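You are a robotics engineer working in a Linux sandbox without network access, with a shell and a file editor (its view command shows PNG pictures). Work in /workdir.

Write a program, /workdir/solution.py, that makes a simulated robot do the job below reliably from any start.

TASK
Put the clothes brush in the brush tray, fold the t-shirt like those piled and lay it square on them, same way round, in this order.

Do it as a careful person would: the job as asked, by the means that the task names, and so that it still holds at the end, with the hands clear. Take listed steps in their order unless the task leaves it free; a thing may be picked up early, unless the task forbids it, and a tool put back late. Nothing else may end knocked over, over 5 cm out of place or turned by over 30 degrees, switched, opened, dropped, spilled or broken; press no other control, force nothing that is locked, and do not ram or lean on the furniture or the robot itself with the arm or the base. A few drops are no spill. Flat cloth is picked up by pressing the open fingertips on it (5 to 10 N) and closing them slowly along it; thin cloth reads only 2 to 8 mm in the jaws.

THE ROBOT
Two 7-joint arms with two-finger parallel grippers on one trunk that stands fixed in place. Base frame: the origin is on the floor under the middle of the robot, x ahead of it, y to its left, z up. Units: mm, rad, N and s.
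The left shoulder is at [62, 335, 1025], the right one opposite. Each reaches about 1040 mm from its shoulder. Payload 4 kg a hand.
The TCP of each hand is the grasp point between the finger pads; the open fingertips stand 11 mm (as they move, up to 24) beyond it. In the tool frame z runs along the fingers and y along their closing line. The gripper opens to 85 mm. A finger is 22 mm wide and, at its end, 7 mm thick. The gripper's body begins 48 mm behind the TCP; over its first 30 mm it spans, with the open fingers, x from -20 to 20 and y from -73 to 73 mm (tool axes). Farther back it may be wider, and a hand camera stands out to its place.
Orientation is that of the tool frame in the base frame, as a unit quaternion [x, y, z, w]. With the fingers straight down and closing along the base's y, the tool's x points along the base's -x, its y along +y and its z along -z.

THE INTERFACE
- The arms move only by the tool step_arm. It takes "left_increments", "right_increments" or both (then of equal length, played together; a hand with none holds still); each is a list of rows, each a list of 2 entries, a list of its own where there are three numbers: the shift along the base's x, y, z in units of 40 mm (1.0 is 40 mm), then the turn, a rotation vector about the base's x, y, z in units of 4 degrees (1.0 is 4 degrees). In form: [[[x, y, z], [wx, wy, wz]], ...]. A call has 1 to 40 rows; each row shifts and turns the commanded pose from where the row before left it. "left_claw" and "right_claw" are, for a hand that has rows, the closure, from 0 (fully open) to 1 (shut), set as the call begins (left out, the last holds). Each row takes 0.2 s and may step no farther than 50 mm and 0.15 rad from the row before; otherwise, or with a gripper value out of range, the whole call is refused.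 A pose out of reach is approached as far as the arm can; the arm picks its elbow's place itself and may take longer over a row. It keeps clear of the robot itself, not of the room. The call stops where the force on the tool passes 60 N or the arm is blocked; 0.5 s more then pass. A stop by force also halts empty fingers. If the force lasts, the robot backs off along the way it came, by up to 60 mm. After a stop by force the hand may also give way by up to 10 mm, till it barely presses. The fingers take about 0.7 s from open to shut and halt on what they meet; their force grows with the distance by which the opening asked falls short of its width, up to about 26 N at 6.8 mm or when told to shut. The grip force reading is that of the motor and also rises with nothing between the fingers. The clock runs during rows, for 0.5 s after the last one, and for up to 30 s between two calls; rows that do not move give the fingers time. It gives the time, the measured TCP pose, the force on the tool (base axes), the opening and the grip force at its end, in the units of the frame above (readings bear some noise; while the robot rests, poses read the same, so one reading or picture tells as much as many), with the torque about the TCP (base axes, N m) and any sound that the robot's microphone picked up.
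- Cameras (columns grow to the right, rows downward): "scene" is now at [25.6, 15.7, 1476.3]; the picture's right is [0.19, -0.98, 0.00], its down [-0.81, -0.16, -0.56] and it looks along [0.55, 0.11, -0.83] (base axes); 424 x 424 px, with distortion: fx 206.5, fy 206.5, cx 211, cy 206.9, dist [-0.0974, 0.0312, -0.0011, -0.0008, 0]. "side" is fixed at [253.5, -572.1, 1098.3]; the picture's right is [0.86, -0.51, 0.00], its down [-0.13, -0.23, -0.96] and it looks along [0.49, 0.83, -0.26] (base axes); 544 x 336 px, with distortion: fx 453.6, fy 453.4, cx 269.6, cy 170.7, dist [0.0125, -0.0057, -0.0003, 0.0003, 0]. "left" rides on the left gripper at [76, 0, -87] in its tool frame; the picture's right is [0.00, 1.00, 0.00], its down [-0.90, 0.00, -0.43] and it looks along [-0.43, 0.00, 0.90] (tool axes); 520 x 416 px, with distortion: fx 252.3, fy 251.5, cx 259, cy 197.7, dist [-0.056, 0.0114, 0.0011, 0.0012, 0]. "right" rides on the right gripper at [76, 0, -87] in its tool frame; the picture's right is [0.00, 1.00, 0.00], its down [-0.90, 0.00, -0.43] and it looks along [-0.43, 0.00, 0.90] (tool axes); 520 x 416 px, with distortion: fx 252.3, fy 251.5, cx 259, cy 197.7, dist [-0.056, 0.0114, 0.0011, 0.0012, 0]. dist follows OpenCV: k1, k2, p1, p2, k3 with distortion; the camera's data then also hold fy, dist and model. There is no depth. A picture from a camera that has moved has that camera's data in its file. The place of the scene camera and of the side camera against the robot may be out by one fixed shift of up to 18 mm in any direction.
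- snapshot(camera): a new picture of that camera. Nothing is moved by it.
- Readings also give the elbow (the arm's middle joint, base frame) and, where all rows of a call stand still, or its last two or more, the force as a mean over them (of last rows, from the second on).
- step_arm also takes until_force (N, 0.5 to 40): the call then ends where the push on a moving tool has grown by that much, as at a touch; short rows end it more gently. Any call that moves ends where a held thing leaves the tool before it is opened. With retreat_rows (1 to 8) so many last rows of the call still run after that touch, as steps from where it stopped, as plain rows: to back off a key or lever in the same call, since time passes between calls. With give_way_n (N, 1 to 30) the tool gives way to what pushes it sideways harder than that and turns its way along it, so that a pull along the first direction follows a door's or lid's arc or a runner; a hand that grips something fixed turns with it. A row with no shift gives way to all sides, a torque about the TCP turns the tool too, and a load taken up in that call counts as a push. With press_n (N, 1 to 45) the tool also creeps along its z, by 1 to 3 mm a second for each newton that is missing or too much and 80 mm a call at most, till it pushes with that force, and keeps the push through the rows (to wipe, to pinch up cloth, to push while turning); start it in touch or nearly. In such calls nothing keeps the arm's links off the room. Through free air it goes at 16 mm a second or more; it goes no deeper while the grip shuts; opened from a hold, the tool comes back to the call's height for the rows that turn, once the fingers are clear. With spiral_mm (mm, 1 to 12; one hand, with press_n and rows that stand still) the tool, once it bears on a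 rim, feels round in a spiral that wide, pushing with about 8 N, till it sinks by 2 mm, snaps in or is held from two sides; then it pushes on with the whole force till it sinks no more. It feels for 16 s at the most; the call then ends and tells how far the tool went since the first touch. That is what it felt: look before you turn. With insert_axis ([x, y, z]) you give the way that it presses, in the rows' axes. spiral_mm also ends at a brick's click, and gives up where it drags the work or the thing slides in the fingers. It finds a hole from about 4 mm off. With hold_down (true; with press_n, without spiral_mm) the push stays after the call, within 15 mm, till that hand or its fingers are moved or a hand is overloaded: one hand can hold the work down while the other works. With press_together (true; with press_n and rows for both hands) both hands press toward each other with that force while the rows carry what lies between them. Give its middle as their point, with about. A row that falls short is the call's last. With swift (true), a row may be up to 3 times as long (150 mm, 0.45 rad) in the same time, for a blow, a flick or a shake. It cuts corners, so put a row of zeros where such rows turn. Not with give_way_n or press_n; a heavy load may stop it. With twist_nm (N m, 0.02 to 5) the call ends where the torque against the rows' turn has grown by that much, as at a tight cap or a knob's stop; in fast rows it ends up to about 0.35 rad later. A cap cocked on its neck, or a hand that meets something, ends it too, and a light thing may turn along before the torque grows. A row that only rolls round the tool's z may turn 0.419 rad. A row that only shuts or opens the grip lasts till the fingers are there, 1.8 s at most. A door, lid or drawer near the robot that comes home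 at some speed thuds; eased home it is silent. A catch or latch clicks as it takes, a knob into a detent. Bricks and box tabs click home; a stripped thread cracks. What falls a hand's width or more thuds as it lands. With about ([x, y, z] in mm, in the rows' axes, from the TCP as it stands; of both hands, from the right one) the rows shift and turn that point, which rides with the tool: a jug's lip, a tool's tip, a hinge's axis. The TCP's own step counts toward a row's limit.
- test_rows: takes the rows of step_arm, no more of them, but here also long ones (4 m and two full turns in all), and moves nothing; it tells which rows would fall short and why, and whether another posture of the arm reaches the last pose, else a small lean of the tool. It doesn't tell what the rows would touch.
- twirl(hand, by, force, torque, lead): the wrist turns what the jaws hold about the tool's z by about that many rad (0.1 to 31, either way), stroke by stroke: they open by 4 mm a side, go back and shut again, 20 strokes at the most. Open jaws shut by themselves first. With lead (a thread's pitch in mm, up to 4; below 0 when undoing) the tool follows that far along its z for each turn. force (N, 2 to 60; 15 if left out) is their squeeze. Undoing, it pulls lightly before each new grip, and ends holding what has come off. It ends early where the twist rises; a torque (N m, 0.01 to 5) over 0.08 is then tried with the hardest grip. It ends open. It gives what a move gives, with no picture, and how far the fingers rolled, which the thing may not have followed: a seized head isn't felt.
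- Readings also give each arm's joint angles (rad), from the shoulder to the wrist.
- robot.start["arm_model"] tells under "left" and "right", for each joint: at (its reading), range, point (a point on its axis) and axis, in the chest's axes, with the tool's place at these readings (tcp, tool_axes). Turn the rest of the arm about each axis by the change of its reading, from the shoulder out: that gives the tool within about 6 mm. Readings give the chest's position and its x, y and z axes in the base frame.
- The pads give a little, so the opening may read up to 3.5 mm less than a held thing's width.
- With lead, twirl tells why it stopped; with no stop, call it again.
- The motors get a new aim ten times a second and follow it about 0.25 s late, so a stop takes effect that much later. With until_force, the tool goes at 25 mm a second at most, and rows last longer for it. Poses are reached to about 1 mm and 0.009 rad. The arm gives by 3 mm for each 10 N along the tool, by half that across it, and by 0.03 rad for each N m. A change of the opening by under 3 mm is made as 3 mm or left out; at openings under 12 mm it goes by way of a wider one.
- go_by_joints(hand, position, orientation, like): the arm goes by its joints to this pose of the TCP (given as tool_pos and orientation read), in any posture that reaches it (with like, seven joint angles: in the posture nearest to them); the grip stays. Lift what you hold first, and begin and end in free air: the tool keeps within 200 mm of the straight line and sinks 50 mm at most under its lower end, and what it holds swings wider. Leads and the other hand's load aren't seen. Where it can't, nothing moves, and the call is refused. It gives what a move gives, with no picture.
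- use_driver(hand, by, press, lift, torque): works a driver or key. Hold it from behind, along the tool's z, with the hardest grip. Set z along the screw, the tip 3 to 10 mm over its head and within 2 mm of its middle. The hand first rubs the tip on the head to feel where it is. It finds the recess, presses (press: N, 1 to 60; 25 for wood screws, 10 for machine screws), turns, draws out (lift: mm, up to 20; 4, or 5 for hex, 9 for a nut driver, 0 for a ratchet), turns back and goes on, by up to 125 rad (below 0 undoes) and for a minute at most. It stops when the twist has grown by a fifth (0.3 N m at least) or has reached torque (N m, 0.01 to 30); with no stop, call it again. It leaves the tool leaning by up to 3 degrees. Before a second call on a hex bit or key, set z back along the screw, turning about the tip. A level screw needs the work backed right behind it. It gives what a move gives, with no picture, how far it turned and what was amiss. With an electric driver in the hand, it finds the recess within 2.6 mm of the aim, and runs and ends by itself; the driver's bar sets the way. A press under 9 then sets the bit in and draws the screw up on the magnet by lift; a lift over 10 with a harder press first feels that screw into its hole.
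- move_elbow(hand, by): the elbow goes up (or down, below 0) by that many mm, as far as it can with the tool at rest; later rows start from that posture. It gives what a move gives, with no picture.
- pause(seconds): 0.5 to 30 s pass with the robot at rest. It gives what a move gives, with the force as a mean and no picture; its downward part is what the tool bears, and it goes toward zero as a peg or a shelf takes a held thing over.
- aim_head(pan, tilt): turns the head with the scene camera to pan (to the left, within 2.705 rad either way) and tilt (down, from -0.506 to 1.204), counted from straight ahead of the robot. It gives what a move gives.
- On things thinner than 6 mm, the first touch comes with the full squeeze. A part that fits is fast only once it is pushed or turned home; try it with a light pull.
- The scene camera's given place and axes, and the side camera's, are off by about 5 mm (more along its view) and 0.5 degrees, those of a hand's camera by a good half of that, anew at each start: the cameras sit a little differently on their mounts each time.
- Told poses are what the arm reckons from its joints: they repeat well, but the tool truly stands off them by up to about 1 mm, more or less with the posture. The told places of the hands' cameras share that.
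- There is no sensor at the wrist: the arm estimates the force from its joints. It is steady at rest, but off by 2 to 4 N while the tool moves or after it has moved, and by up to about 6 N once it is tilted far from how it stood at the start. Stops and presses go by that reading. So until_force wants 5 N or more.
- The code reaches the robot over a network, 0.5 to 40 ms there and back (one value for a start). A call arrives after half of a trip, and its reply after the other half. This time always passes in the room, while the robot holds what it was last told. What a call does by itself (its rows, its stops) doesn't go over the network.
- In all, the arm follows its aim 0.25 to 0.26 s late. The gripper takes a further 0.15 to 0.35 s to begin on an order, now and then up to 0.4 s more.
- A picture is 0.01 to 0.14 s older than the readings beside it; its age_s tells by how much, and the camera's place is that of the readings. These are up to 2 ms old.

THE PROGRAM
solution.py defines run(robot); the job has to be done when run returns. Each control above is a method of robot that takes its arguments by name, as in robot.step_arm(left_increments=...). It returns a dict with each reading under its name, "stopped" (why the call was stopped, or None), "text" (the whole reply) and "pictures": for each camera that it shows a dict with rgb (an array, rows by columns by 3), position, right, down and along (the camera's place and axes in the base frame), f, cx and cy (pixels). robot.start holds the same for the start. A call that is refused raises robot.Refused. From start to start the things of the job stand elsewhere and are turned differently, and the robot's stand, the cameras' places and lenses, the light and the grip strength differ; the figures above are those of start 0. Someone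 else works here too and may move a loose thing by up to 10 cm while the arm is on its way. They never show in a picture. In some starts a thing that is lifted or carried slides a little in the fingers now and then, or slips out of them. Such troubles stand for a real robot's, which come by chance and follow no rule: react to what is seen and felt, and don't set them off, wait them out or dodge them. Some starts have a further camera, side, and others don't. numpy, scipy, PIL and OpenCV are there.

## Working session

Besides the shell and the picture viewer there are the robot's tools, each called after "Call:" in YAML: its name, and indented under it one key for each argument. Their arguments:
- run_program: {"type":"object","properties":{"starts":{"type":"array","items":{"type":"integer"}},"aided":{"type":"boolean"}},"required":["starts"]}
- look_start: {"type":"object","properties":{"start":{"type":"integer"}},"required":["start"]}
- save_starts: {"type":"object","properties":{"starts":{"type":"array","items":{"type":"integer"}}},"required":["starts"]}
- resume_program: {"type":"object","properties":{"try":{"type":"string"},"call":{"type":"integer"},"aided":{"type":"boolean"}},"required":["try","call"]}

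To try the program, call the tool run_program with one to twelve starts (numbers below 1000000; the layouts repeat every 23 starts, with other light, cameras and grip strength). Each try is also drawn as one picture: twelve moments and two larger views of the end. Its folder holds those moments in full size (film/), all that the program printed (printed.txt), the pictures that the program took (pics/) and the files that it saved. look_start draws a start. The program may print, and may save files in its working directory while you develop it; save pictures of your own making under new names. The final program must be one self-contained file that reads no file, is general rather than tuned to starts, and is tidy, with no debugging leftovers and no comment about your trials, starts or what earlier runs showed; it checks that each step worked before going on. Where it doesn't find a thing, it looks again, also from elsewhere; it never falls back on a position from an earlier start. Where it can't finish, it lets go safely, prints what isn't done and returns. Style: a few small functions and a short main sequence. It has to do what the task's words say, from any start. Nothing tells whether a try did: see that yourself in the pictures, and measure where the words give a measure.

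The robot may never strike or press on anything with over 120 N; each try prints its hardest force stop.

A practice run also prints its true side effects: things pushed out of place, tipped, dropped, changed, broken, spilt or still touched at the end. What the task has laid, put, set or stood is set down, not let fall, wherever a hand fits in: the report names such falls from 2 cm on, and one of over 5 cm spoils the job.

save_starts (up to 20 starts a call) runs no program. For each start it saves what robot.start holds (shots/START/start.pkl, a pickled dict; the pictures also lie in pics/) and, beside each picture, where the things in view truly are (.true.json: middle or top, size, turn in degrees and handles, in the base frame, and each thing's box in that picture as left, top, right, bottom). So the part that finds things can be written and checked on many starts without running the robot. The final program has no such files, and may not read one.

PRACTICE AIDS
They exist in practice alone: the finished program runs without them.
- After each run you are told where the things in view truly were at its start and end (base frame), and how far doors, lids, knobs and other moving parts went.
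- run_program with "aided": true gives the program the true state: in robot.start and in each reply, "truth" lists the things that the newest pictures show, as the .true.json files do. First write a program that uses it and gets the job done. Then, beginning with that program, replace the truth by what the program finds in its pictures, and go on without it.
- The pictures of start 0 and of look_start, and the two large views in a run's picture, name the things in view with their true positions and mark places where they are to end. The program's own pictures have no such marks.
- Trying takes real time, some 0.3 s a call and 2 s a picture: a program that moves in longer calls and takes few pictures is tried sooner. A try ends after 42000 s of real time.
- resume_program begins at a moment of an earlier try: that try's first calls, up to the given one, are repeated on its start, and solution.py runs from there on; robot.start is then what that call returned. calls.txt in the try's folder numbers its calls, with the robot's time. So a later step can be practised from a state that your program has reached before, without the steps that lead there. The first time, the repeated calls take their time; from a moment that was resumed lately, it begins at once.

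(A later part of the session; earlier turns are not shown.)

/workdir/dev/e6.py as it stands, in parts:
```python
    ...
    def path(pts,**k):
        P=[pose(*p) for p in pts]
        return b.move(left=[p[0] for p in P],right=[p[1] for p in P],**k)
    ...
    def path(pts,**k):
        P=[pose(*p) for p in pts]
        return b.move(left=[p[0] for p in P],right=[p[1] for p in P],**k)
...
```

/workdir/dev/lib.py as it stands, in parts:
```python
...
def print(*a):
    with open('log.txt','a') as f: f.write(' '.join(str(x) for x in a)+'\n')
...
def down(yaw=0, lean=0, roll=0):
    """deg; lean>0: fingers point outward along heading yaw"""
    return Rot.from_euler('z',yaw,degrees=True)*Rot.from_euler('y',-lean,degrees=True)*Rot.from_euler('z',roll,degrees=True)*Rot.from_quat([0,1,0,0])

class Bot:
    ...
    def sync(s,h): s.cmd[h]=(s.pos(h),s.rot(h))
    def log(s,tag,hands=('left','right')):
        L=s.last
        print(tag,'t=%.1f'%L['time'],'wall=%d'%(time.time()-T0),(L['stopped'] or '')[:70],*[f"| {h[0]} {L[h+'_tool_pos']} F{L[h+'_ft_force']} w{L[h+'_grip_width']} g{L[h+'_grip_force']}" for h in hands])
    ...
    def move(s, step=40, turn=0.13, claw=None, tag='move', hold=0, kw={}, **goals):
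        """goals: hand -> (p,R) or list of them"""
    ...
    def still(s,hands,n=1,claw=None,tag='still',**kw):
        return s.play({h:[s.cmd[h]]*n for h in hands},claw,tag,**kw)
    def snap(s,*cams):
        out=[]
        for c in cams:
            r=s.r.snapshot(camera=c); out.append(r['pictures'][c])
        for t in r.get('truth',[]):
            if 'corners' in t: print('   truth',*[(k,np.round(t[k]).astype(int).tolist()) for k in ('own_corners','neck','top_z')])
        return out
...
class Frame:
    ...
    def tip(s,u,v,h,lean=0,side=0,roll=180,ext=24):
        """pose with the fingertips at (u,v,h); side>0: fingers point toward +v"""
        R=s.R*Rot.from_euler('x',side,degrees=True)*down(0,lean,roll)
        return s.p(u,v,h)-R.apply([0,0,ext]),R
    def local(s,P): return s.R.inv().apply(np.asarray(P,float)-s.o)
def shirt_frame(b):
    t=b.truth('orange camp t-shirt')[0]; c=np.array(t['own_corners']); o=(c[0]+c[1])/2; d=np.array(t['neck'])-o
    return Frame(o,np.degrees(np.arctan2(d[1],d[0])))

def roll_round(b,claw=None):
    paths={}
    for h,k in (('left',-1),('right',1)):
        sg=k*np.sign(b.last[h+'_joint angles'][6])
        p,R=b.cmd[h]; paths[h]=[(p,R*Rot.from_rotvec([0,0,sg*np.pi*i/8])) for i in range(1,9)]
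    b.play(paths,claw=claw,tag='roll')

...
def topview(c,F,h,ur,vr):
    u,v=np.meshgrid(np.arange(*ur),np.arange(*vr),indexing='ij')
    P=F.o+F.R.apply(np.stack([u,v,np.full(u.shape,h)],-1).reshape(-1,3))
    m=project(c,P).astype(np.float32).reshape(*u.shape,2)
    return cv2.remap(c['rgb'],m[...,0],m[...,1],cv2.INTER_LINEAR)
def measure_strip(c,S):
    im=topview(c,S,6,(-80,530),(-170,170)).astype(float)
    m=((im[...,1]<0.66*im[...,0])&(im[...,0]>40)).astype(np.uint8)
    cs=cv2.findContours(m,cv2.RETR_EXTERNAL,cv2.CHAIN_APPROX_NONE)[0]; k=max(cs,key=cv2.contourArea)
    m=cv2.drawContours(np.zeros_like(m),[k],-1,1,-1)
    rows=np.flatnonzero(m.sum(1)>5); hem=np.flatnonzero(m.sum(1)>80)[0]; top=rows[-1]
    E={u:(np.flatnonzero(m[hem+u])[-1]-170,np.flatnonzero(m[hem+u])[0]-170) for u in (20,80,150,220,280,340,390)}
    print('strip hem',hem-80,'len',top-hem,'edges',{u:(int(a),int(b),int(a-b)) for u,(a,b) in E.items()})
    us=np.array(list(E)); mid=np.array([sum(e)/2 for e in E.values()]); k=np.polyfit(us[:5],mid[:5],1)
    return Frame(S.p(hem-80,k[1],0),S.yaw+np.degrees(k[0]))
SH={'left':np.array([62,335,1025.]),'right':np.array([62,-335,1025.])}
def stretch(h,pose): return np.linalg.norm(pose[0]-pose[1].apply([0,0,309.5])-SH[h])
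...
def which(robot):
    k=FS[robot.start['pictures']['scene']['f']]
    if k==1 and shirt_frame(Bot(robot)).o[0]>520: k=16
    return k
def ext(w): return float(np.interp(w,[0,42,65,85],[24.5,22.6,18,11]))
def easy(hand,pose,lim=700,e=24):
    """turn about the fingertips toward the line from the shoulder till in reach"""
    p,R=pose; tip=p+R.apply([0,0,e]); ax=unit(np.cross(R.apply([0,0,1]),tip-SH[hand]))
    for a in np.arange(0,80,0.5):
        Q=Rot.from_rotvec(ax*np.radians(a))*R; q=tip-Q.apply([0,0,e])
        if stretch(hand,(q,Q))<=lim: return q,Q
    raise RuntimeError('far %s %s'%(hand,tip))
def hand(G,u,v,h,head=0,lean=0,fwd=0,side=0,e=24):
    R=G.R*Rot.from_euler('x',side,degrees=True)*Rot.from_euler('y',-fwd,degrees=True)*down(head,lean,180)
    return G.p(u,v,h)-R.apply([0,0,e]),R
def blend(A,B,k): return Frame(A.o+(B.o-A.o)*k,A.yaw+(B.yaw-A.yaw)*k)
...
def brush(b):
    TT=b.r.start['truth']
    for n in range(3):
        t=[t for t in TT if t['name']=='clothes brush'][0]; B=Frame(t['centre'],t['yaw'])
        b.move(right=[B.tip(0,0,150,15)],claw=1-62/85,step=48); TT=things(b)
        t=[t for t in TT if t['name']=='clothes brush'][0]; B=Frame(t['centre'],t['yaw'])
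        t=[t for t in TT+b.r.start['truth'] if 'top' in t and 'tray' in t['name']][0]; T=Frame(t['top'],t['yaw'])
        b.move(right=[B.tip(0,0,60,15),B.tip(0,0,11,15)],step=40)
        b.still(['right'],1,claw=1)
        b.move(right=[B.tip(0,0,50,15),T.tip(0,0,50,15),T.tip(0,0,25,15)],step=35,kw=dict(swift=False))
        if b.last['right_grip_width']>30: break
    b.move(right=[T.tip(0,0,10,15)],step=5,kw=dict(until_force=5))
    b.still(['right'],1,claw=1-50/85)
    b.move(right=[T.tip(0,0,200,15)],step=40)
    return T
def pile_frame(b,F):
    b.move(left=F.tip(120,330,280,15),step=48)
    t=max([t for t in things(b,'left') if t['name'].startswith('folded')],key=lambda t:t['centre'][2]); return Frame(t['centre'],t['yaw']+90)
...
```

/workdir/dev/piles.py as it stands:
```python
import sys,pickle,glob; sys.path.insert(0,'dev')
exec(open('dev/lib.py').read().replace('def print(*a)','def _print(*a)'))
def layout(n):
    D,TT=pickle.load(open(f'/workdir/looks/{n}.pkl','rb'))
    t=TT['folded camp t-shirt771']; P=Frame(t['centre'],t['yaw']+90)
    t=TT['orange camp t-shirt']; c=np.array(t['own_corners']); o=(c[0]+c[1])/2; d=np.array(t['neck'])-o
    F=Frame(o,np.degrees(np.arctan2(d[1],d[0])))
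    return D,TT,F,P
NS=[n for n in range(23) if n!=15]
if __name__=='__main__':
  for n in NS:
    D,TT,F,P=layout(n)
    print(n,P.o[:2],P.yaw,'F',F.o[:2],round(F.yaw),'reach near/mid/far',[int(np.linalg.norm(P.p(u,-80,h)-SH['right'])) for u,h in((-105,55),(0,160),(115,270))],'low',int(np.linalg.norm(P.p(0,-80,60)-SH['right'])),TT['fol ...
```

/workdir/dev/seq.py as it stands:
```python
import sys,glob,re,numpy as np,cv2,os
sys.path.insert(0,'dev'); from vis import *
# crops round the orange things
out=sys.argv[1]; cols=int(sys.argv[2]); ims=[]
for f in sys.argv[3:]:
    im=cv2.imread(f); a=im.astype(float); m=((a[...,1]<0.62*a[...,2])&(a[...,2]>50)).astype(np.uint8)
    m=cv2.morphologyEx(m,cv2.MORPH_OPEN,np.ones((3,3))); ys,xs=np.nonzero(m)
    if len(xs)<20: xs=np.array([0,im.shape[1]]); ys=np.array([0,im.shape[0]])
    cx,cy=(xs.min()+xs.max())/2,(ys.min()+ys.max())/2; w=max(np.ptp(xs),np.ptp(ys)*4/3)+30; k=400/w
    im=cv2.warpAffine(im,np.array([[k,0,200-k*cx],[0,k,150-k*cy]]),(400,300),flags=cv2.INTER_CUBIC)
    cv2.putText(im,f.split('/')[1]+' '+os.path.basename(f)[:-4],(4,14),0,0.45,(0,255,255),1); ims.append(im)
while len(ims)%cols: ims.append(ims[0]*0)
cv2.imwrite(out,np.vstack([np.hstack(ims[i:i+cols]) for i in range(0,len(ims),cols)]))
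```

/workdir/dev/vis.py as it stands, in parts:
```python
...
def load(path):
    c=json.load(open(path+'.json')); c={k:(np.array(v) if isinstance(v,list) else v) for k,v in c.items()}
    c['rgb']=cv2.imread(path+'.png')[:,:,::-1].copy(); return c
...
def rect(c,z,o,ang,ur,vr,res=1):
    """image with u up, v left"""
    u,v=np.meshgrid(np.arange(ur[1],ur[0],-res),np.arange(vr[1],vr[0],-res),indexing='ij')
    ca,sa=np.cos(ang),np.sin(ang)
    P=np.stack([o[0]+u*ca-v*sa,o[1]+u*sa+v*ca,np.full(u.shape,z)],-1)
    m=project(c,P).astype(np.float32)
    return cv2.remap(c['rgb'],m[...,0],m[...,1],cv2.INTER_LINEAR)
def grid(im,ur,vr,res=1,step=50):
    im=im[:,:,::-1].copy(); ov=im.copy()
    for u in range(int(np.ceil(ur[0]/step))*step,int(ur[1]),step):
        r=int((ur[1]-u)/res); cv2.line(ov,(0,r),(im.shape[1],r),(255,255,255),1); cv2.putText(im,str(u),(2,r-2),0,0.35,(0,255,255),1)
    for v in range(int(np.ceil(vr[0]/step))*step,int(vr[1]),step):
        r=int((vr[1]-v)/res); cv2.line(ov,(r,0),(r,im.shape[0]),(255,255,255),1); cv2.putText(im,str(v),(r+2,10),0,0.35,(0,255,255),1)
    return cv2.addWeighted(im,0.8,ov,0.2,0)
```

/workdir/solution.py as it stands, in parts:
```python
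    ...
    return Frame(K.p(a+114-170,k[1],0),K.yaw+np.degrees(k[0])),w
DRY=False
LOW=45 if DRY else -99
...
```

View /workdir/pics/s.png

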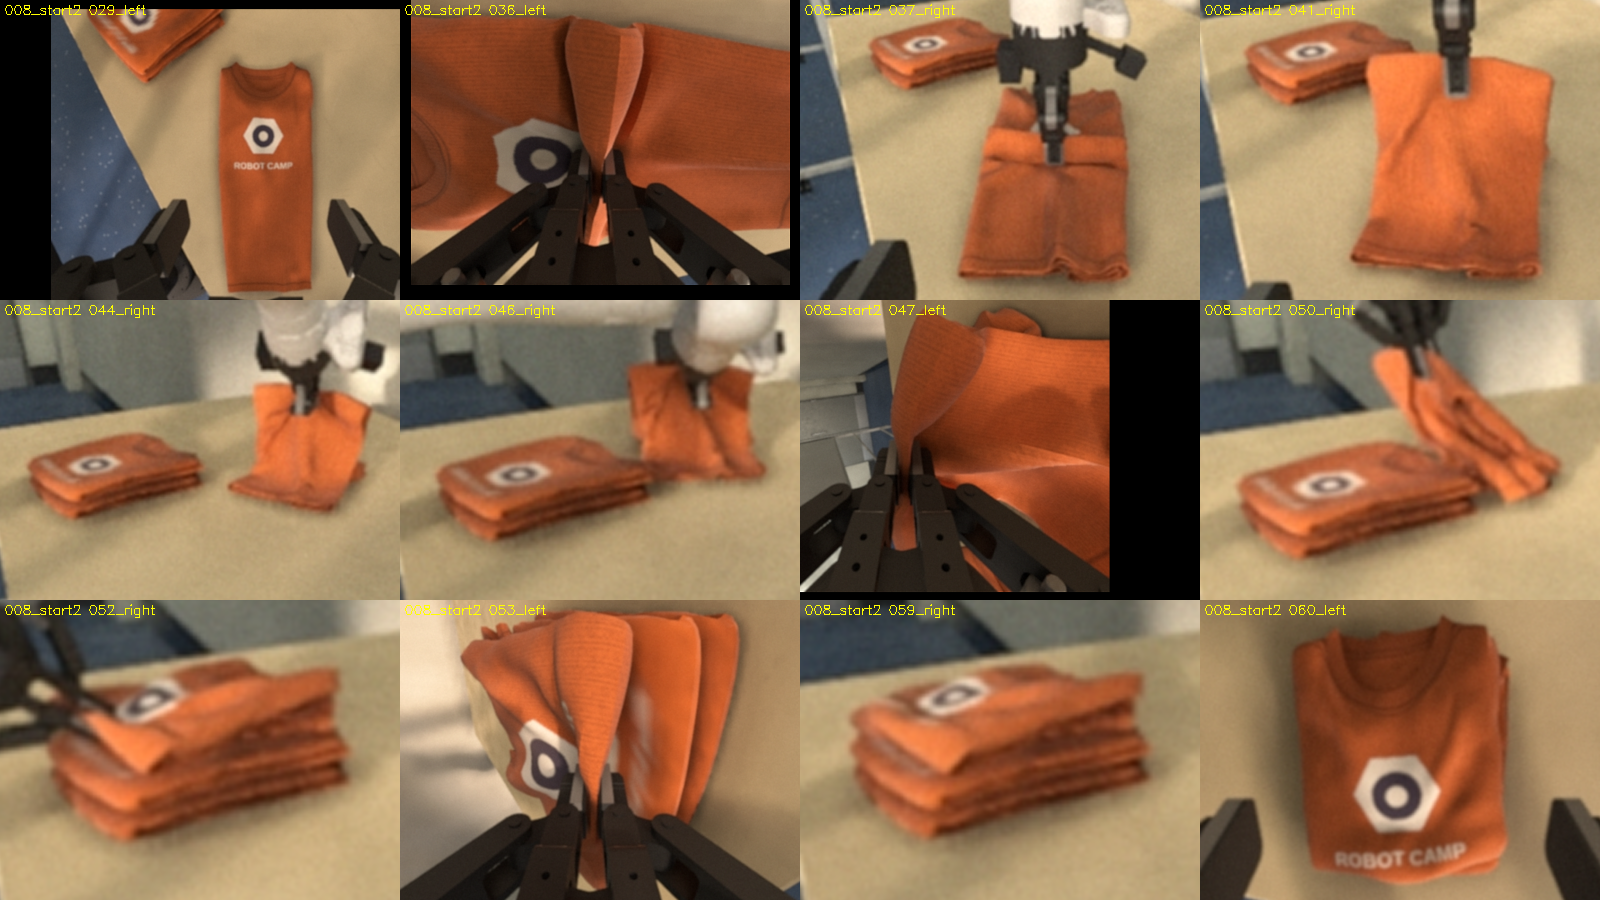

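```bash
cd /workdir; grep -h -E '^strip' runs/008_start*/log.txt | sed -E 's/\([-0-9]+, [-0-9]+, ([0-9]+)\)/\1/g'; tail -12 runs/013_start14/log.txt | cut -c1-400; python3 - <<'E'
import sys; sys.path.insert(0,'dev')
from piles import *
from vis import rect,grid
ims=[]
for n in (0,3,9,22):
    D,TT,F,P=layout(n); c={k:(np.array(v) if isinstance(v,list) else v) for k,v in D['pile'].items()}
    im=grid(rect(c,778,P.o,np.radians(P.yaw),(-150,150),(-130,130),0.65),(-150,150),(-130,130),0.65); ims.append(im)
    cv2.rectangle(im,(int((130-94.5)/.65),int((150-114.5)/.65)),(int((130+94.5)/.65),int((150+114.5)/.65)),(0,255,0),1)
cv2.imwrite('pics/m.png',np.hstack(ims))
E
```

```text
strip hem 1 len 452 edges {20: 180, 80: 180, 150: 184, 220: 189, 280: 189, 340: 187, 390: 185}
strip hem 7 len 436 edges {20: 171, 80: 170, 150: 176, 220: 182, 280: 178, 340: 175, 390: 177}
strip hem 4 len 441 edges {20: 161, 80: 167, 150: 173, 220: 177, 280: 176, 340: 174, 390: 177}
strip hem 2 len 443 edges {20: 175, 80: 176, 150: 176, 220: 176, 280: 175, 340: 180, 390: 183}
strip hem 3 len 439 edges {20: 184, 80: 182, 150: 184, 220: 187, 280: 183, 340: 181, 390: 182}
strip hem 10 len 443 edges {20: 171, 80: 169, 150: 168, 220: 168, 280: 168, 340: 165, 390: 156}
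strip hem -2 len 447 edges {20: 166, 80: 165, 150: 169, 220: 174, 280: 176, 340: 176, 390: 177}
strip hem 1 len 440 edges {20: 166, 80: 173, 150: 174, 220: 179, 280: 180, 340: 181, 390: 182}
right_ft_force: [2.0, 0.5, -0.6]
right_moment: [0.1, 0.29, -0.07]
right_grip_width: 4.0
right_grip_force: 6.0
right_joint angles: [1.361, 1.026, 1.089, 1.614, -1.056, 0.731, 0.003]
right_elbow: [143.9, 23.1, 1237.7]
left joints allow a turn about the tool's z of: [4.363, -1.047]
right joints allow a turn about the tool's z of: [3.142, -4.712]
the left forearm leant on something, up to 9 N
chest position: [0.2, -0.1, 1024.7]
chest axes: [[1.0, 0.0, 0.0], [0.0, 1.0, 0.0], [0.0, 0.0, 1.0]]
head pan, tilt: [-0.033, 1.007]
```

View /workdir/pics/m.png

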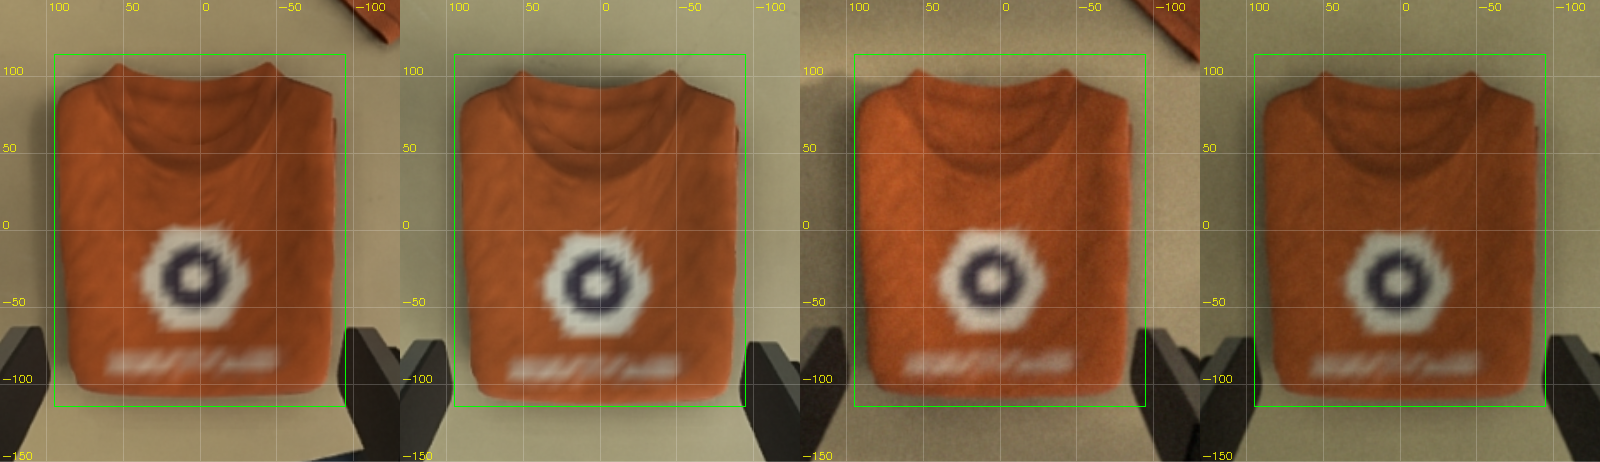

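```bash
cd /workdir; fs=""; for n in 0 1 2 3 4 5 6 7; do fs="$fs $(ls runs/008_start$n/pics/0[3-5]*_right.png | awk -F/ '{split($4,a,"_"); if (a[1]+0>33) print}' | sed -n 2p)"; done; for n in 0 1 2 3 4 5 6 7; do fs="$fs $(ls runs/008_start$n/pics/0[3-5]*_right.png | awk -F/ '{split($4,a,"_"); if (a[1]+0>33) print}' | sed -n 4p)"; done; python3 dev/seq.py pics/s.png 4 $fs
```

```text
(no output)
```

View /workdir/pics/s.png

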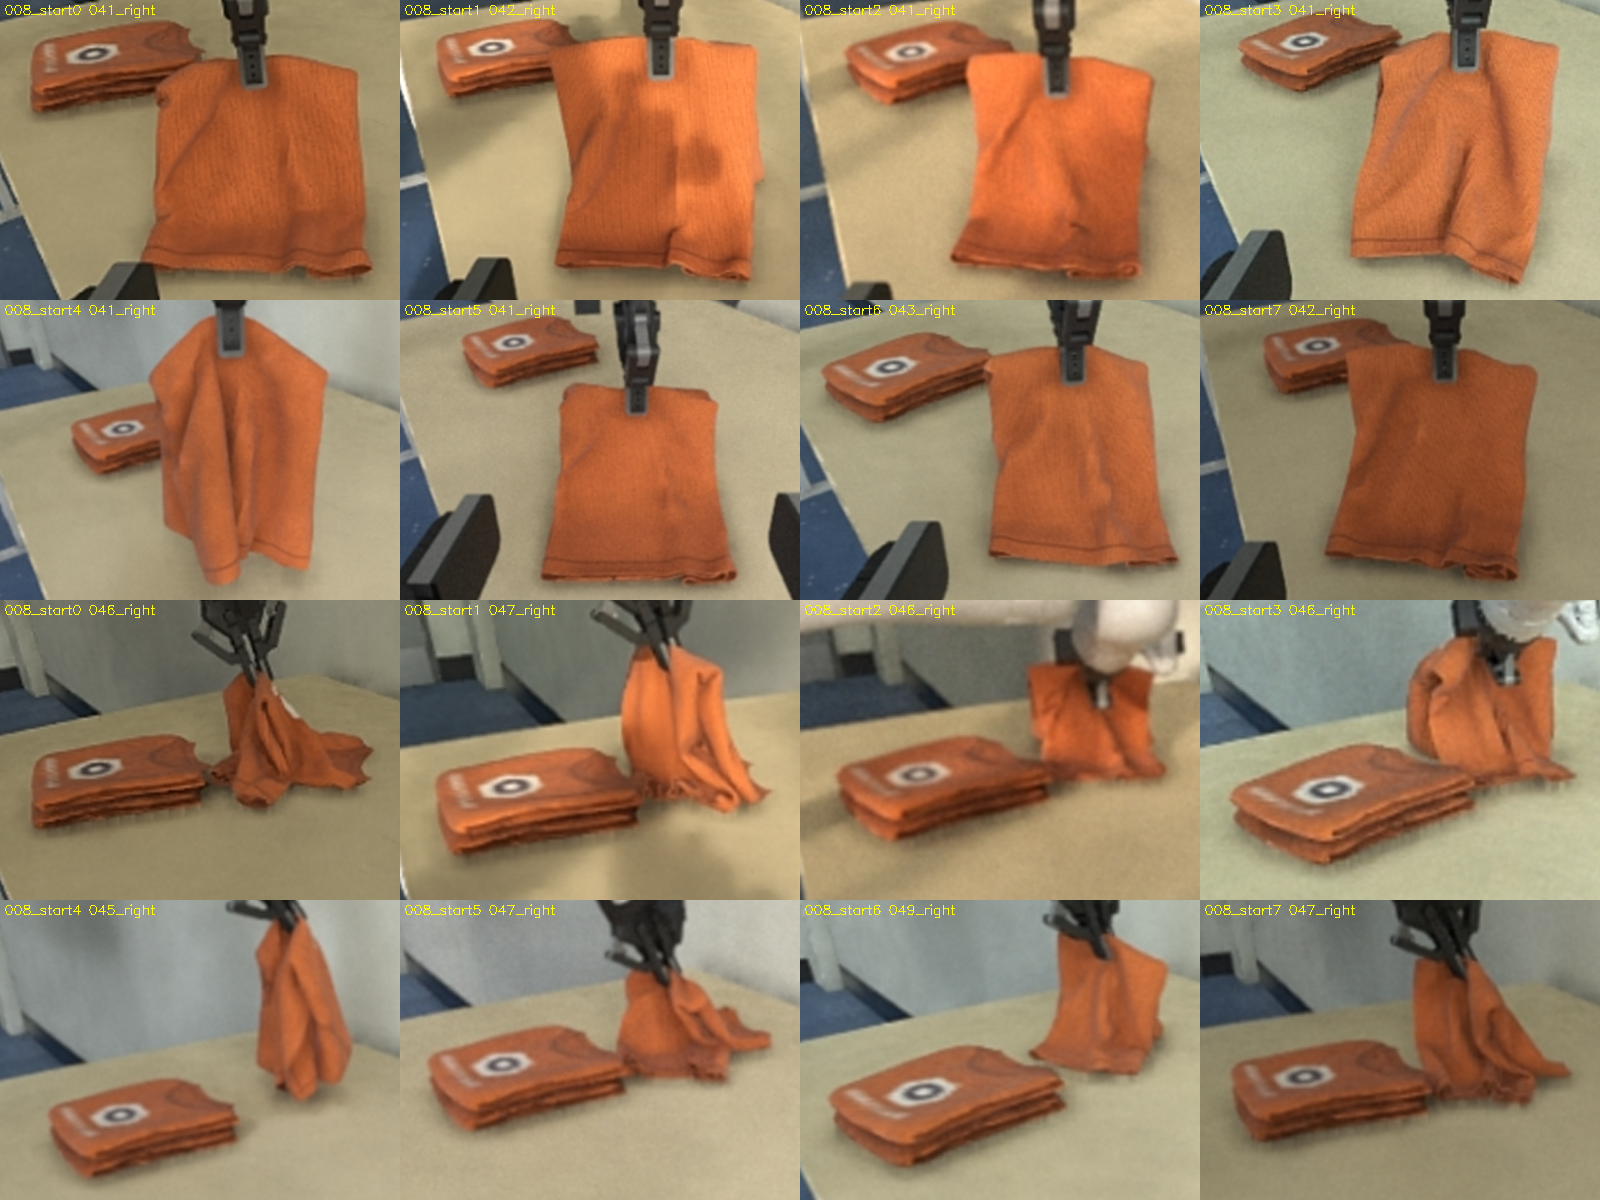

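```bash
cd /workdir; python3 - <<'E'
import re
s=open('dev/lib.py').read()
s=s.replace('''        if stretch(hand,(q,Q))<=lim: return q,Q
''','''        if stretch(hand,(q,Q))<=lim: break
    if stretch(hand,(q,Q))<=lim:
        for a in np.arange(0,60,0.5):
            Q2=Rot.from_rotvec(-ax*np.radians(a))*Q; q=tip-Q2.apply([0,0,e])
            if stretch(hand,(q,Q2))>=255: return q,Q2
''')
s=s.replace("""    us=np.array(list(E));""","""    W=(im.min(2)>0.62*im.max(2))&(m>0); W[:hem+265]=0; W[hem+345:]=0; W[:,:110]=0; W[:,230:]=0; print('logo off',(np.nonzero(W)[1].mean()-170-sum(E[280])/4-sum(E[340])/4).round(1))
    us=np.array(list(E));""")
s=s.replace("""        t=[t for t in TT if t['name']=='clothes brush'][0]; B=Frame(t['centre'],t['yaw'])
        t=[t for t in TT+""","""        t=[t for t in TT if t['name']=='clothes brush'][0]; B0=B; B=Frame(t['centre'],t['yaw']); print('brush moved',np.linalg.norm(B.o-B0.o))
        t=[t for t in TT+""")
s=s.replace("""            if 'corners' in t: print('   truth',*[(k,np.round(t[k]).astype(int).tolist()) for k in ('own_corners','neck','top_z')])""",
"""            if 'corners' in t and hasattr(s,'P'): print('   truth',*[(k,np.round(s.P.local(t[k])).astype(int).tolist()) for k in ('own_corners','neck','centre')],t['top_z'],t['lies_open'])
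            if t['name'].startswith('folded') and t['centre'][2]>760 and hasattr(s,'P'): print('   pile at',np.round(s.P.local(t['centre'])[:2]),t['yaw']+90-s.P.yaw)""")
open('dev/lib.py','w').write(s)
E
cat > dev/route.py <<'E'
def strip_frame(F,rot=62,uc=165,vc=0):
    c=F.p(uc,vc,0); return Frame(Frame(c,F.yaw+rot).p(-223,0,0),F.yaw+rot)
def route(G,P,A=205,d=95,out=35,a0=80):
    """G: frame at the pinch, heading to the collar. -> list of (point, heading) for the hitch"""
    p0=P.local(G.o)[:2]; y0=G.yaw-P.yaw
    dirn=lambda a: np.array([np.cos(np.radians(a)),np.sin(np.radians(a))])
    p3=np.array([A,0])+d*dirn(a0); p1=p0+dirn(y0-25)*170; p2=np.array([A+out+45,-190.])
    t=np.linspace(0,1,200)[:,None]; c=(1-t)**3*p0+3*t*(1-t)**2*p1+3*t*t*(1-t)*p2+t**3*p3
    L=np.r_[0,np.cumsum(np.linalg.norm(np.diff(c,axis=0),axis=1))]
    c=c[np.searchsorted(L,np.linspace(0,L[-1],int(L[-1]/25)+1)[1:]-1e-6)]
    pts=[]; y=y0; q=p0-d*dirn(y0)
    for p in c:
        e=p-q; y=np.degrees(np.arctan2(e[1],e[0])); q=p-d*dirn(y); pts.append((p,y))
    n=len(pts); q0=q; y1=y
    for k in np.arange(1,9)/8:
        y=y1*(1-k); pts.append((q0*[1,1-k]+d*dirn(y),y))
    return [(P.p(*p,0),P.yaw+y) for p,y in pts],n
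E
python3 - <<'E'
import sys; sys.path.insert(0,'dev')
from piles import *
exec(open('dev/route.py').read())
ims=[]
for n in (0,6,11,13,14,18,19,21,22,3,10,8):
    D,TT,F,P=layout(n); S=strip_frame(F); G=Frame(S.p(221,0,0),S.yaw); pts,k=route(G,P)
    im=np.full((400,400,3),255,np.uint8); px=lambda p:(int(400-(p[1]+50)*0.42),int(400-(p[0]-380)*0.42))
    def box(T,u0,u1,w,col): cv2.polylines(im,[np.array([px(T.p(u,v,0)) for u,v in ((u0,-w),(u0,w),(u1,w),(u1,-w))])],True,col,1)
    box(P,-110,110,92,(0,0,255)); box(S,0,447,86,(0,160,0))
    for i,(p,y) in enumerate(pts):
        cv2.circle(im,px(p),2,(0,0,0),-1)
        if i>8: box(Frame(p,y),-135,-75,86,(255,150,0))
    far=max(np.linalg.norm(p+[0,0,110]-SH['left']) for p,y in pts)
    cv2.putText(im,f'{n} far {far:.0f} {P.local(pts[-1][0])[0]:.0f} y1 {pts[k-1][1]-P.yaw:.0f}',(5,15),0,0.5,(0,0,0)); ims.append(im)
cv2.imwrite('pics/m.png',np.vstack([np.hstack(ims[i:i+4]) for i in (0,4,8)]))
E
```

```text
(no output)
```

View /workdir/pics/m.png

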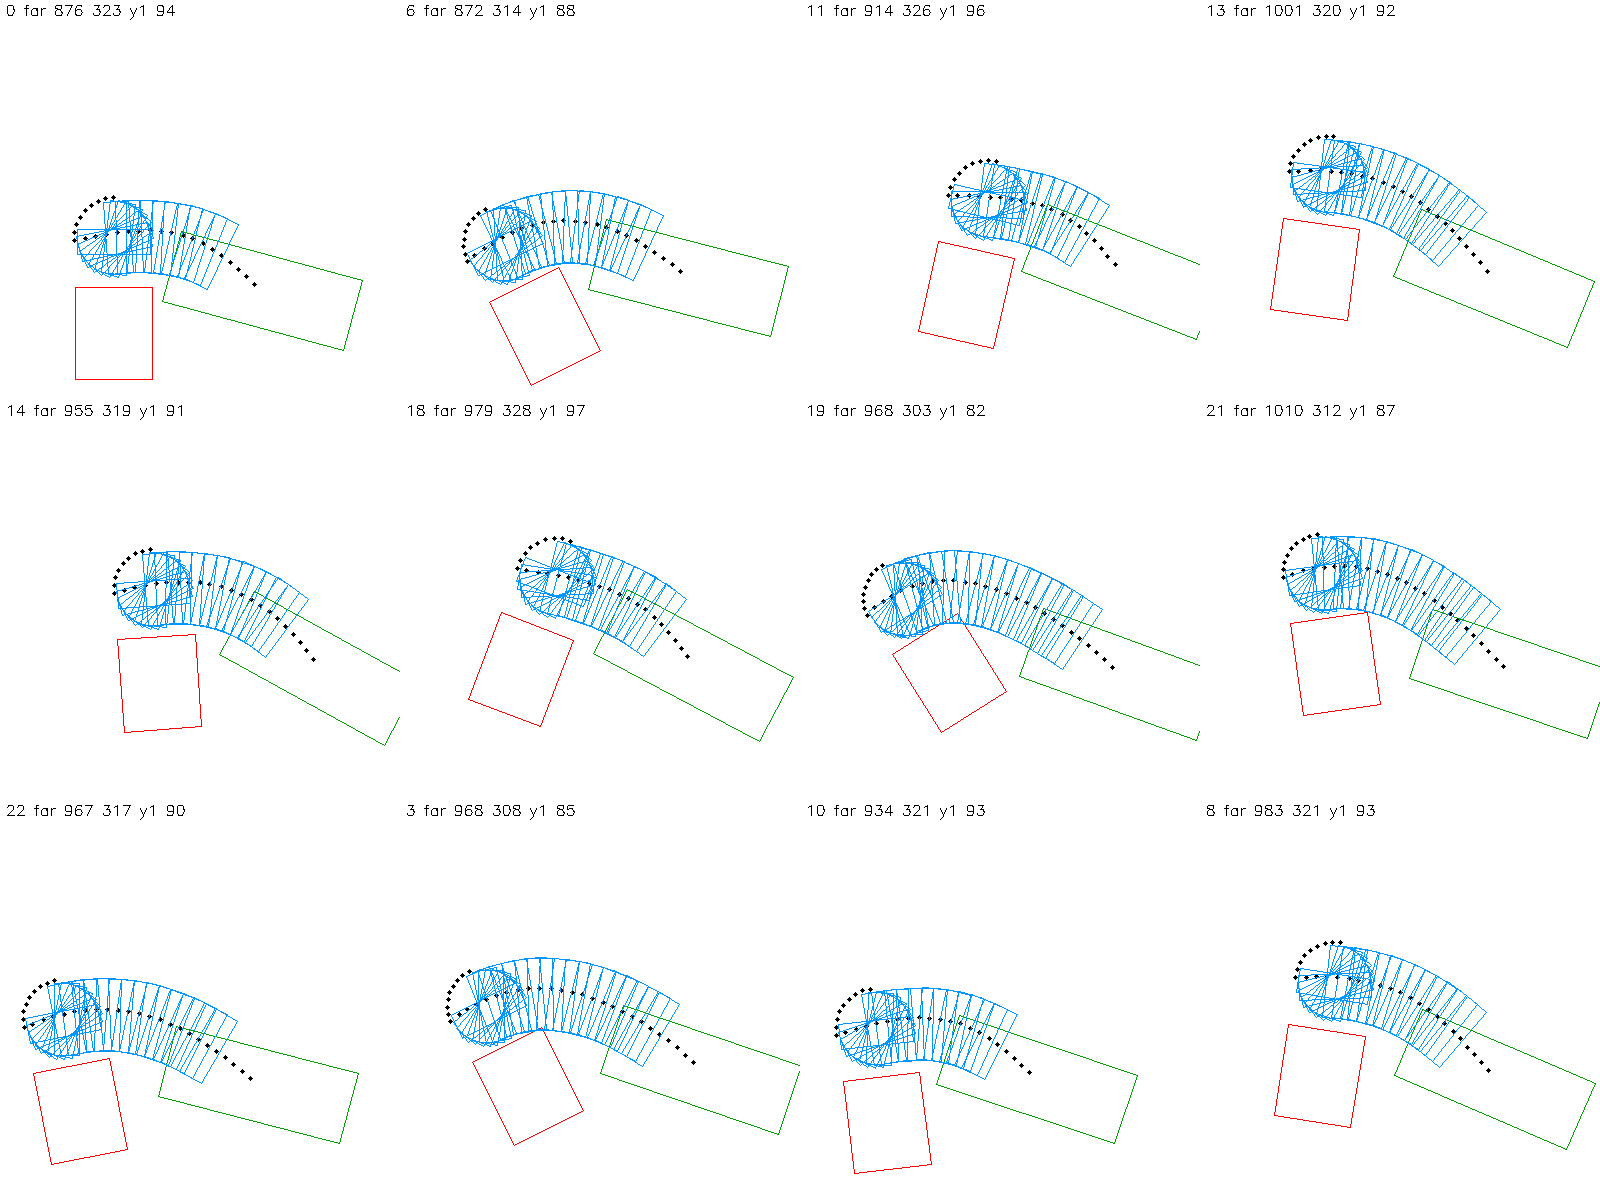

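```bash
cd /workdir; python3 - <<'E'
import sys,re; sys.path.insert(0,'dev')
from piles import *
from vis import load
ims=[]
for n in range(8):
    d=f'runs/008_start{n}'; L=open(d+'/log.txt').read(); m=re.search(r'\nS \[\s*([-\d.]+)\s+([-\d.]+)\s+[-\d.]+\s*\] ([-\d.e]+)',L); x,y,a=map(float,m.groups())
    f=[f for f in sorted(glob.glob(d+'/pics/*_left.png')) if int(f.split('/')[-1][:3])>15][1]; c=load(f[:-4]); S=Frame((x,y),a)
    measure_strip(c,S); ims.append(topview(c,S,6,(-20,470),(-110,110))[::-1,::-1,::-1])
cv2.imwrite('pics/m.png',np.hstack(ims))
E
```

```text
strip hem 1 len 452 edges {20: (86, -94, 180), 80: (90, -90, 180), 150: (95, -89, 184), 220: (99, -90, 189), 280: (98, -91, 189), 340: (97, -90, 187), 390: (94, -91, 185)}
logo off -5.3
strip hem 7 len 436 edges {20: (79, -92, 171), 80: (80, -90, 170), 150: (85, -91, 176), 220: (90, -92, 182), 280: (88, -90, 178), 340: (86, -89, 175), 390: (85, -92, 177)}
logo off 1.7
strip hem 4 len 441 edges {20: (65, -96, 161), 80: (71, -96, 167), 150: (76, -97, 173), 220: (80, -97, 177), 280: (81, -95, 176), 340: (80, -94, 174), 390: (80, -97, 177)}
logo off 3.6
strip hem 2 len 443 edges {20: (82, -93, 175), 80: (83, -93, 176), 150: (82, -94, 176), 220: (81, -95, 176), 280: (79, -96, 175), 340: (81, -99, 180), 390: (84, -99, 183)}
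logo off 6.5
strip hem 3 len 439 edges {20: (95, -89, 184), 80: (96, -86, 182), 150: (98, -86, 184), 220: (98, -89, 187), 280: (94, -89, 183), 340: (92, -89, 181), 390: (92, -90, 182)}
logo off 0.1
strip hem 10 len 443 edges {20: (84, -87, 171), 80: (84, -85, 169), 150: (84, -84, 168), 220: (83, -85, 168), 280: (82, -86, 168), 340: (80, -85, 165), 390: (70, -86, 156)}
logo off 8.8Traceback (most recent call last):
  File "<stdin>", line 6, in <module>
AttributeError: 'NoneType' object has no attribute 'groups'
```

View /workdir/pics/m.png

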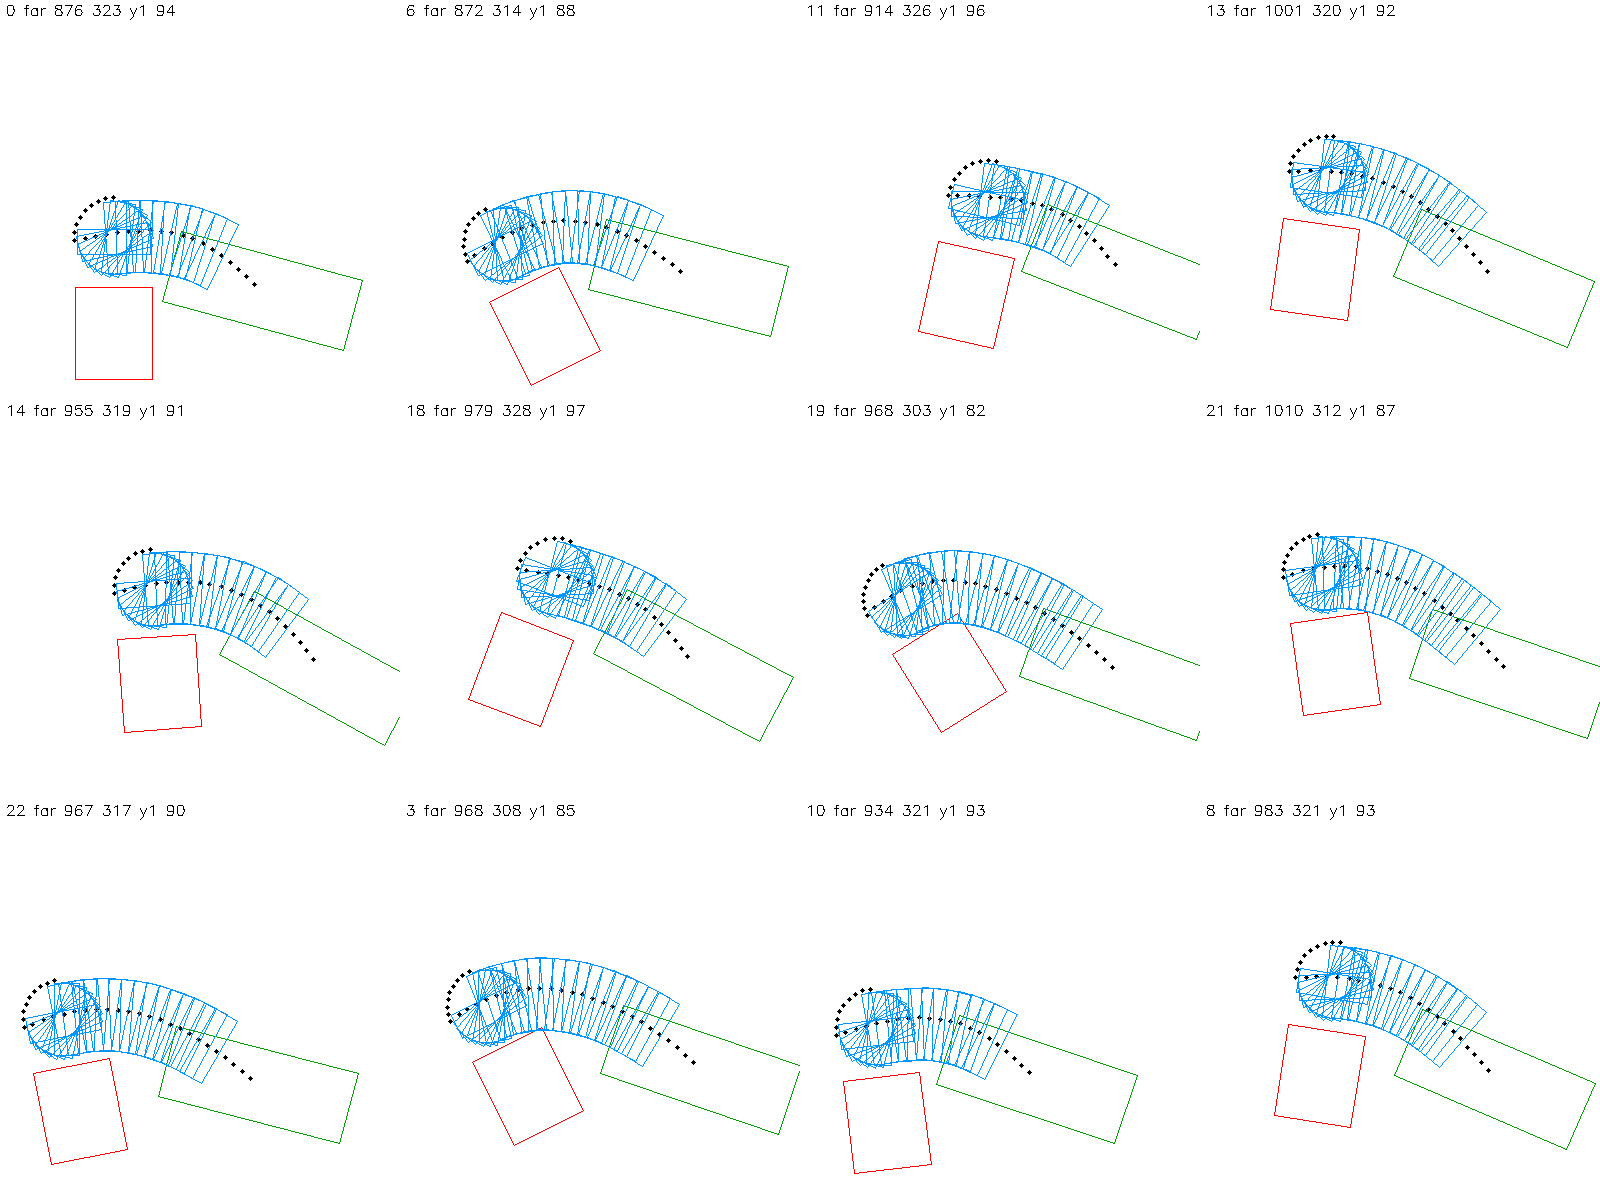

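```bash
cd /workdir; cat > dev/e7.py <<'E'
DRY=False
LOW=45 if DRY else -99
def sides(b,F,S,C,lay,W=42,UL=388,UR=35):
    def pose(G,v,h,st=3,sd=0,dv=0,dh=0):
        h=max(h,LOW)
        return easy('left',hand(G,UL+st,v+dv,h+dh+3,lean=44,side=sd),715),easy('right',hand(G,UR,v,h+1.5,lean=32,side=sd),715)
    def path(pts,**k):
        P=[pose(*p) for p in pts]
        return b.move(left=[p[0] for p in P],right=[p[1] for p in P],**k)
    path([(F,-C,150,0),(F,-C,40,0)],step=48,claw=1-W/85)
    path([(F,-C,5,0)],step=20)
    if not DRY: b.still(['left','right'],2,claw=1,press_n=7,tag='shut')
    path([(F,-C,60,0)],step=30); b.sync('left'); b.sync('right')
    path([(blend(F,S,k),-C+40*k,60+295*k,3,-24*k) for k in np.arange(1,9)/8],step=48)
    path([(S,-45,335,3,-22)]+[(S,v,h,3,sd,dv,dh) for v,h,sd,dv,dh in lay],step=28)
    b.still(['left','right'],1,claw=0.7)
    v=lay[-1][0]
    path([(S,v-27,20,3,-5),(S,v-42,120,3,-20)],step=30)
    b.move(left=S.tip(223,0,260,25),right=(np.array([560,-90,960.]),down(65,80,180)),step=48,claw=0)
LAYS={2:[(85,205,0,-16,16),(75,135,10,-10,0),(10,62,0,0,0),(-80,12,0,0,0)],
      5:[(85,200,0,-14,14),(72,135,10,-9,0),(8,62,0,0,0),(-78,12,0,0,0)],
      6:[(88,196,0,-14,14),(15,75,0,-4,0),(-80,12,0,0,0)]}
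def at(p,yaw,h,tilt=0): return easy('left',Frame(p,yaw-90).tip(0,0,h,0,tilt),712)
def run(robot):
    b=Bot(robot); F=shirt_frame(b); S=strip_frame(F); n=which(robot)
    H,d,lay,C,W=V={0:(110,95,2,92,85),3:(95,110,2,92,85),6:(125,85,2,92,85),11:(110,95,5,92,85),13:(125,85,5,92,85),14:(95,110,5,92,85),
       18:(110,95,2,92,65),19:(110,95,5,92,65),21:(110,85,6,92,85),22:(80,120,2,92,85),10:(110,95,6,92,85),8:(95,100,6,92,65)}[n]; print('variant',n,V)
    roll_round(b); P=b.P=pile_frame(b,F); print('pile',P.o,P.yaw); brush(b); sides(b,F,S,C,LAYS[lay])
    print('S',S.o,S.yaw)
    if not DRY: S=measure_strip(b.snap('left')[0],S)
    G=Frame(S.p(221,0,0),S.yaw)
    b.move(left=[at(G.o,G.yaw,100),at(G.o,G.yaw,max(30,LOW))],step=48,claw=1-W/85)
    if not DRY:
        b.move(left=Frame(G.o,G.yaw-90).tip(0,0,8,ext=ext(W)),step=15)
        for c in (64,42):
            if c<W-5: b.still(['left'],1,claw=1-c/85,press_n=7)
        b.still(['left'],2,claw=1,press_n=7,tag='shut2')
    b.move(left=at(G.o,G.yaw,50),step=25); b.sync('left')
    b.move(left=at(G.o,G.yaw,H),step=25)
    b.snap('right')
    pts,k=route(G,P,d=d)
    b.move(left=[at(p,y,H) for p,y in pts[:k//2]],step=28,tag='drag'); b.snap('right')
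    b.move(left=[at(p,y,H) for p,y in pts[k//2:k]],step=28,tag='drag'); b.snap('right')
    b.move(left=[at(p,y,H) for p,y in pts[k:]],step=28,tag='swing'); b.snap('right')
    Hf=max(H,105)+10
    b.move(left=[at(P.p(u,0,0),P.yaw,h) for u,h in ((240,(H+Hf)/2),(190,Hf),(140,Hf),(90,Hf))],step=22,tag='flip'); b.snap('right')
    b.move(left=[at(P.p(20,0,0),P.yaw,(Hf+65)/2,35),at(P.p(-72,0,0),P.yaw,60,50)],step=22,tag='lay')
    b.snap('right')
    p,R=b.cmd['left']; up=R.apply([0,1,0]); up*=np.sign(up[2])
    b.move(left=(p+up*20,R),step=6,claw=0.35,hold=2)
    b.move(left=[at(P.p(-125,0,0),P.yaw,115,40),at(P.p(-100,0,0),P.yaw,220,20),P.tip(-42,0,280,25)],step=35)
    b.still(['left'],1,claw=0)
    b.snap('right','left')
E
sed 's/^DRY=False/DRY=True/' dev/e7.py | cat dev/lib.py dev/route.py - > solution.py
```

```text
(no output)
```

Call:
run_program:
  starts: [6,14,21]
  aided: true

```text
start 6: the program ran to its end; ended at 66 s after 38 calls; force stops 0; side effects: none; picture: runs/014_start6/film.png
truly, at the start (base frame, mm): clothes brush middle [628.0, -39.0, 754.0], turned 22.0 degrees; brush tray top [683.0, -145.0, 744.0], turned 5.0 degrees; orange camp t-shirt middle [735.0, 231.0, 742.0], its own corners (two of the hem, then the upper outer ends) [[471.0, 339.0, 742.0], [548.0, 15.0, 742.0], [905.0, 12.0, 743.0], [788.0, 503.0, 743.0]], the middle of its top edge [932.0, 278.0, 742.0], 100% lying open; folded camp t-shirt middle [555.0, 557.0, 771.0], turned -63.0 degrees; folded camp t-shirt middle [557.0, 555.0, 750.0], turned -66.0 degrees; brush tray middle [683.0, -145.0, 754.0], turned 5.0 degrees
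truly, at the end (base frame, mm): clothes brush middle [684.0, -145.0, 758.0], turned 5.0 degrees; brush tray top [683.0, -145.0, 744.0], turned 5.0 degrees; orange camp t-shirt middle [735.0, 231.0, 742.0], its own corners (two of the hem, then the upper outer ends) [[471.0, 339.0, 742.0], [548.0, 15.0, 742.0], [905.0, 12.0, 743.0], [788.0, 503.0, 743.0]], the middle of its top edge [932.0, 278.0, 742.0], 100% lying open; brush tray middle [683.0, -145.0, 754.0], turned 5.0 degrees; folded camp t-shirt middle [555.0, 557.0, 771.0], turned -63.0 degrees; folded camp t-shirt middle [557.0, 555.0, 750.0], turned -66.0 degrees

start 14: the program ran to its end; ended at 71 s after 38 calls; force stops 0; side effects: none; picture: runs/014_start14/film.png
truly, at the start (base frame, mm): clothes brush middle [688.0, -88.0, 754.0], turned 13.0 degrees; brush tray top [720.0, -232.0, 744.0], turned -34.0 degrees; orange camp t-shirt middle [760.0, 140.0, 742.0], its own corners (two of the hem, then the upper outer ends) [[531.0, 310.0, 742.0], [526.0, -23.0, 742.0], [871.0, -114.0, 743.0], [879.0, 391.0, 743.0]], the middle of its top edge [963.0, 137.0, 742.0], 100% lying open; brush tray middle [720.0, -232.0, 754.0], turned -34.0 degrees; folded camp t-shirt middle [658.0, 522.0, 771.0], turned -86.0 degrees; folded camp t-shirt middle [660.0, 517.0, 750.0], turned -88.0 degrees
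truly, at the end (base frame, mm): clothes brush middle [720.0, -232.0, 758.0], turned -34.0 degrees; brush tray top [720.0, -232.0, 744.0], turned -34.0 degrees; orange camp t-shirt middle [760.0, 140.0, 742.0], its own corners (two of the hem, then the upper outer ends) [[531.0, 310.0, 742.0], [526.0, -23.0, 742.0], [871.0, -114.0, 743.0], [879.0, 391.0, 743.0]], the middle of its top edge [963.0, 137.0, 742.0], 100% lying open; folded camp t-shirt middle [646.0, 521.0, 771.0], turned -86.0 degrees; folded camp t-shirt middle [647.0, 515.0, 750.0], turned -88.0 degrees; brush tray middle [720.0, -232.0, 754.0], turned -34.0 degrees

start 21: the program ran to its end; ended at 66 s after 38 calls; force stops 0; side effects: none; picture: runs/014_start21/film.png
truly, at the start (base frame, mm): clothes brush middle [676.0, -89.0, 754.0], turned -1.0 degrees; brush tray top [682.0, -225.0, 744.0], turned -5.0 degrees; orange camp t-shirt middle [746.0, 174.0, 742.0], its own corners (two of the hem, then the upper outer ends) [[490.0, 300.0, 742.0], [544.0, -28.0, 742.0], [900.0, -56.0, 743.0], [817.0, 442.0, 743.0]], the middle of its top edge [945.0, 207.0, 742.0], 100% lying open; brush tray middle [682.0, -225.0, 754.0], turned -5.0 degrees
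truly, at the end (base frame, mm): clothes brush middle [683.0, -225.0, 758.0], turned -5.0 degrees; brush tray top [682.0, -225.0, 744.0], turned -5.0 degrees; orange camp t-shirt middle [746.0, 174.0, 742.0], its own corners (two of the hem, then the upper outer ends) [[490.0, 300.0, 742.0], [544.0, -28.0, 742.0], [900.0, -56.0, 743.0], [817.0, 442.0, 743.0]], the middle of its top edge [945.0, 207.0, 742.0], 100% lying open; folded camp t-shirt middle [691.0, 578.0, 771.0], turned -82.0 degrees; brush tray middle [682.0, -225.0, 754.0], turned -5.0 degrees; folded camp t-shirt middle [692.0, 568.0, 750.0], turned -84.0 degrees
```

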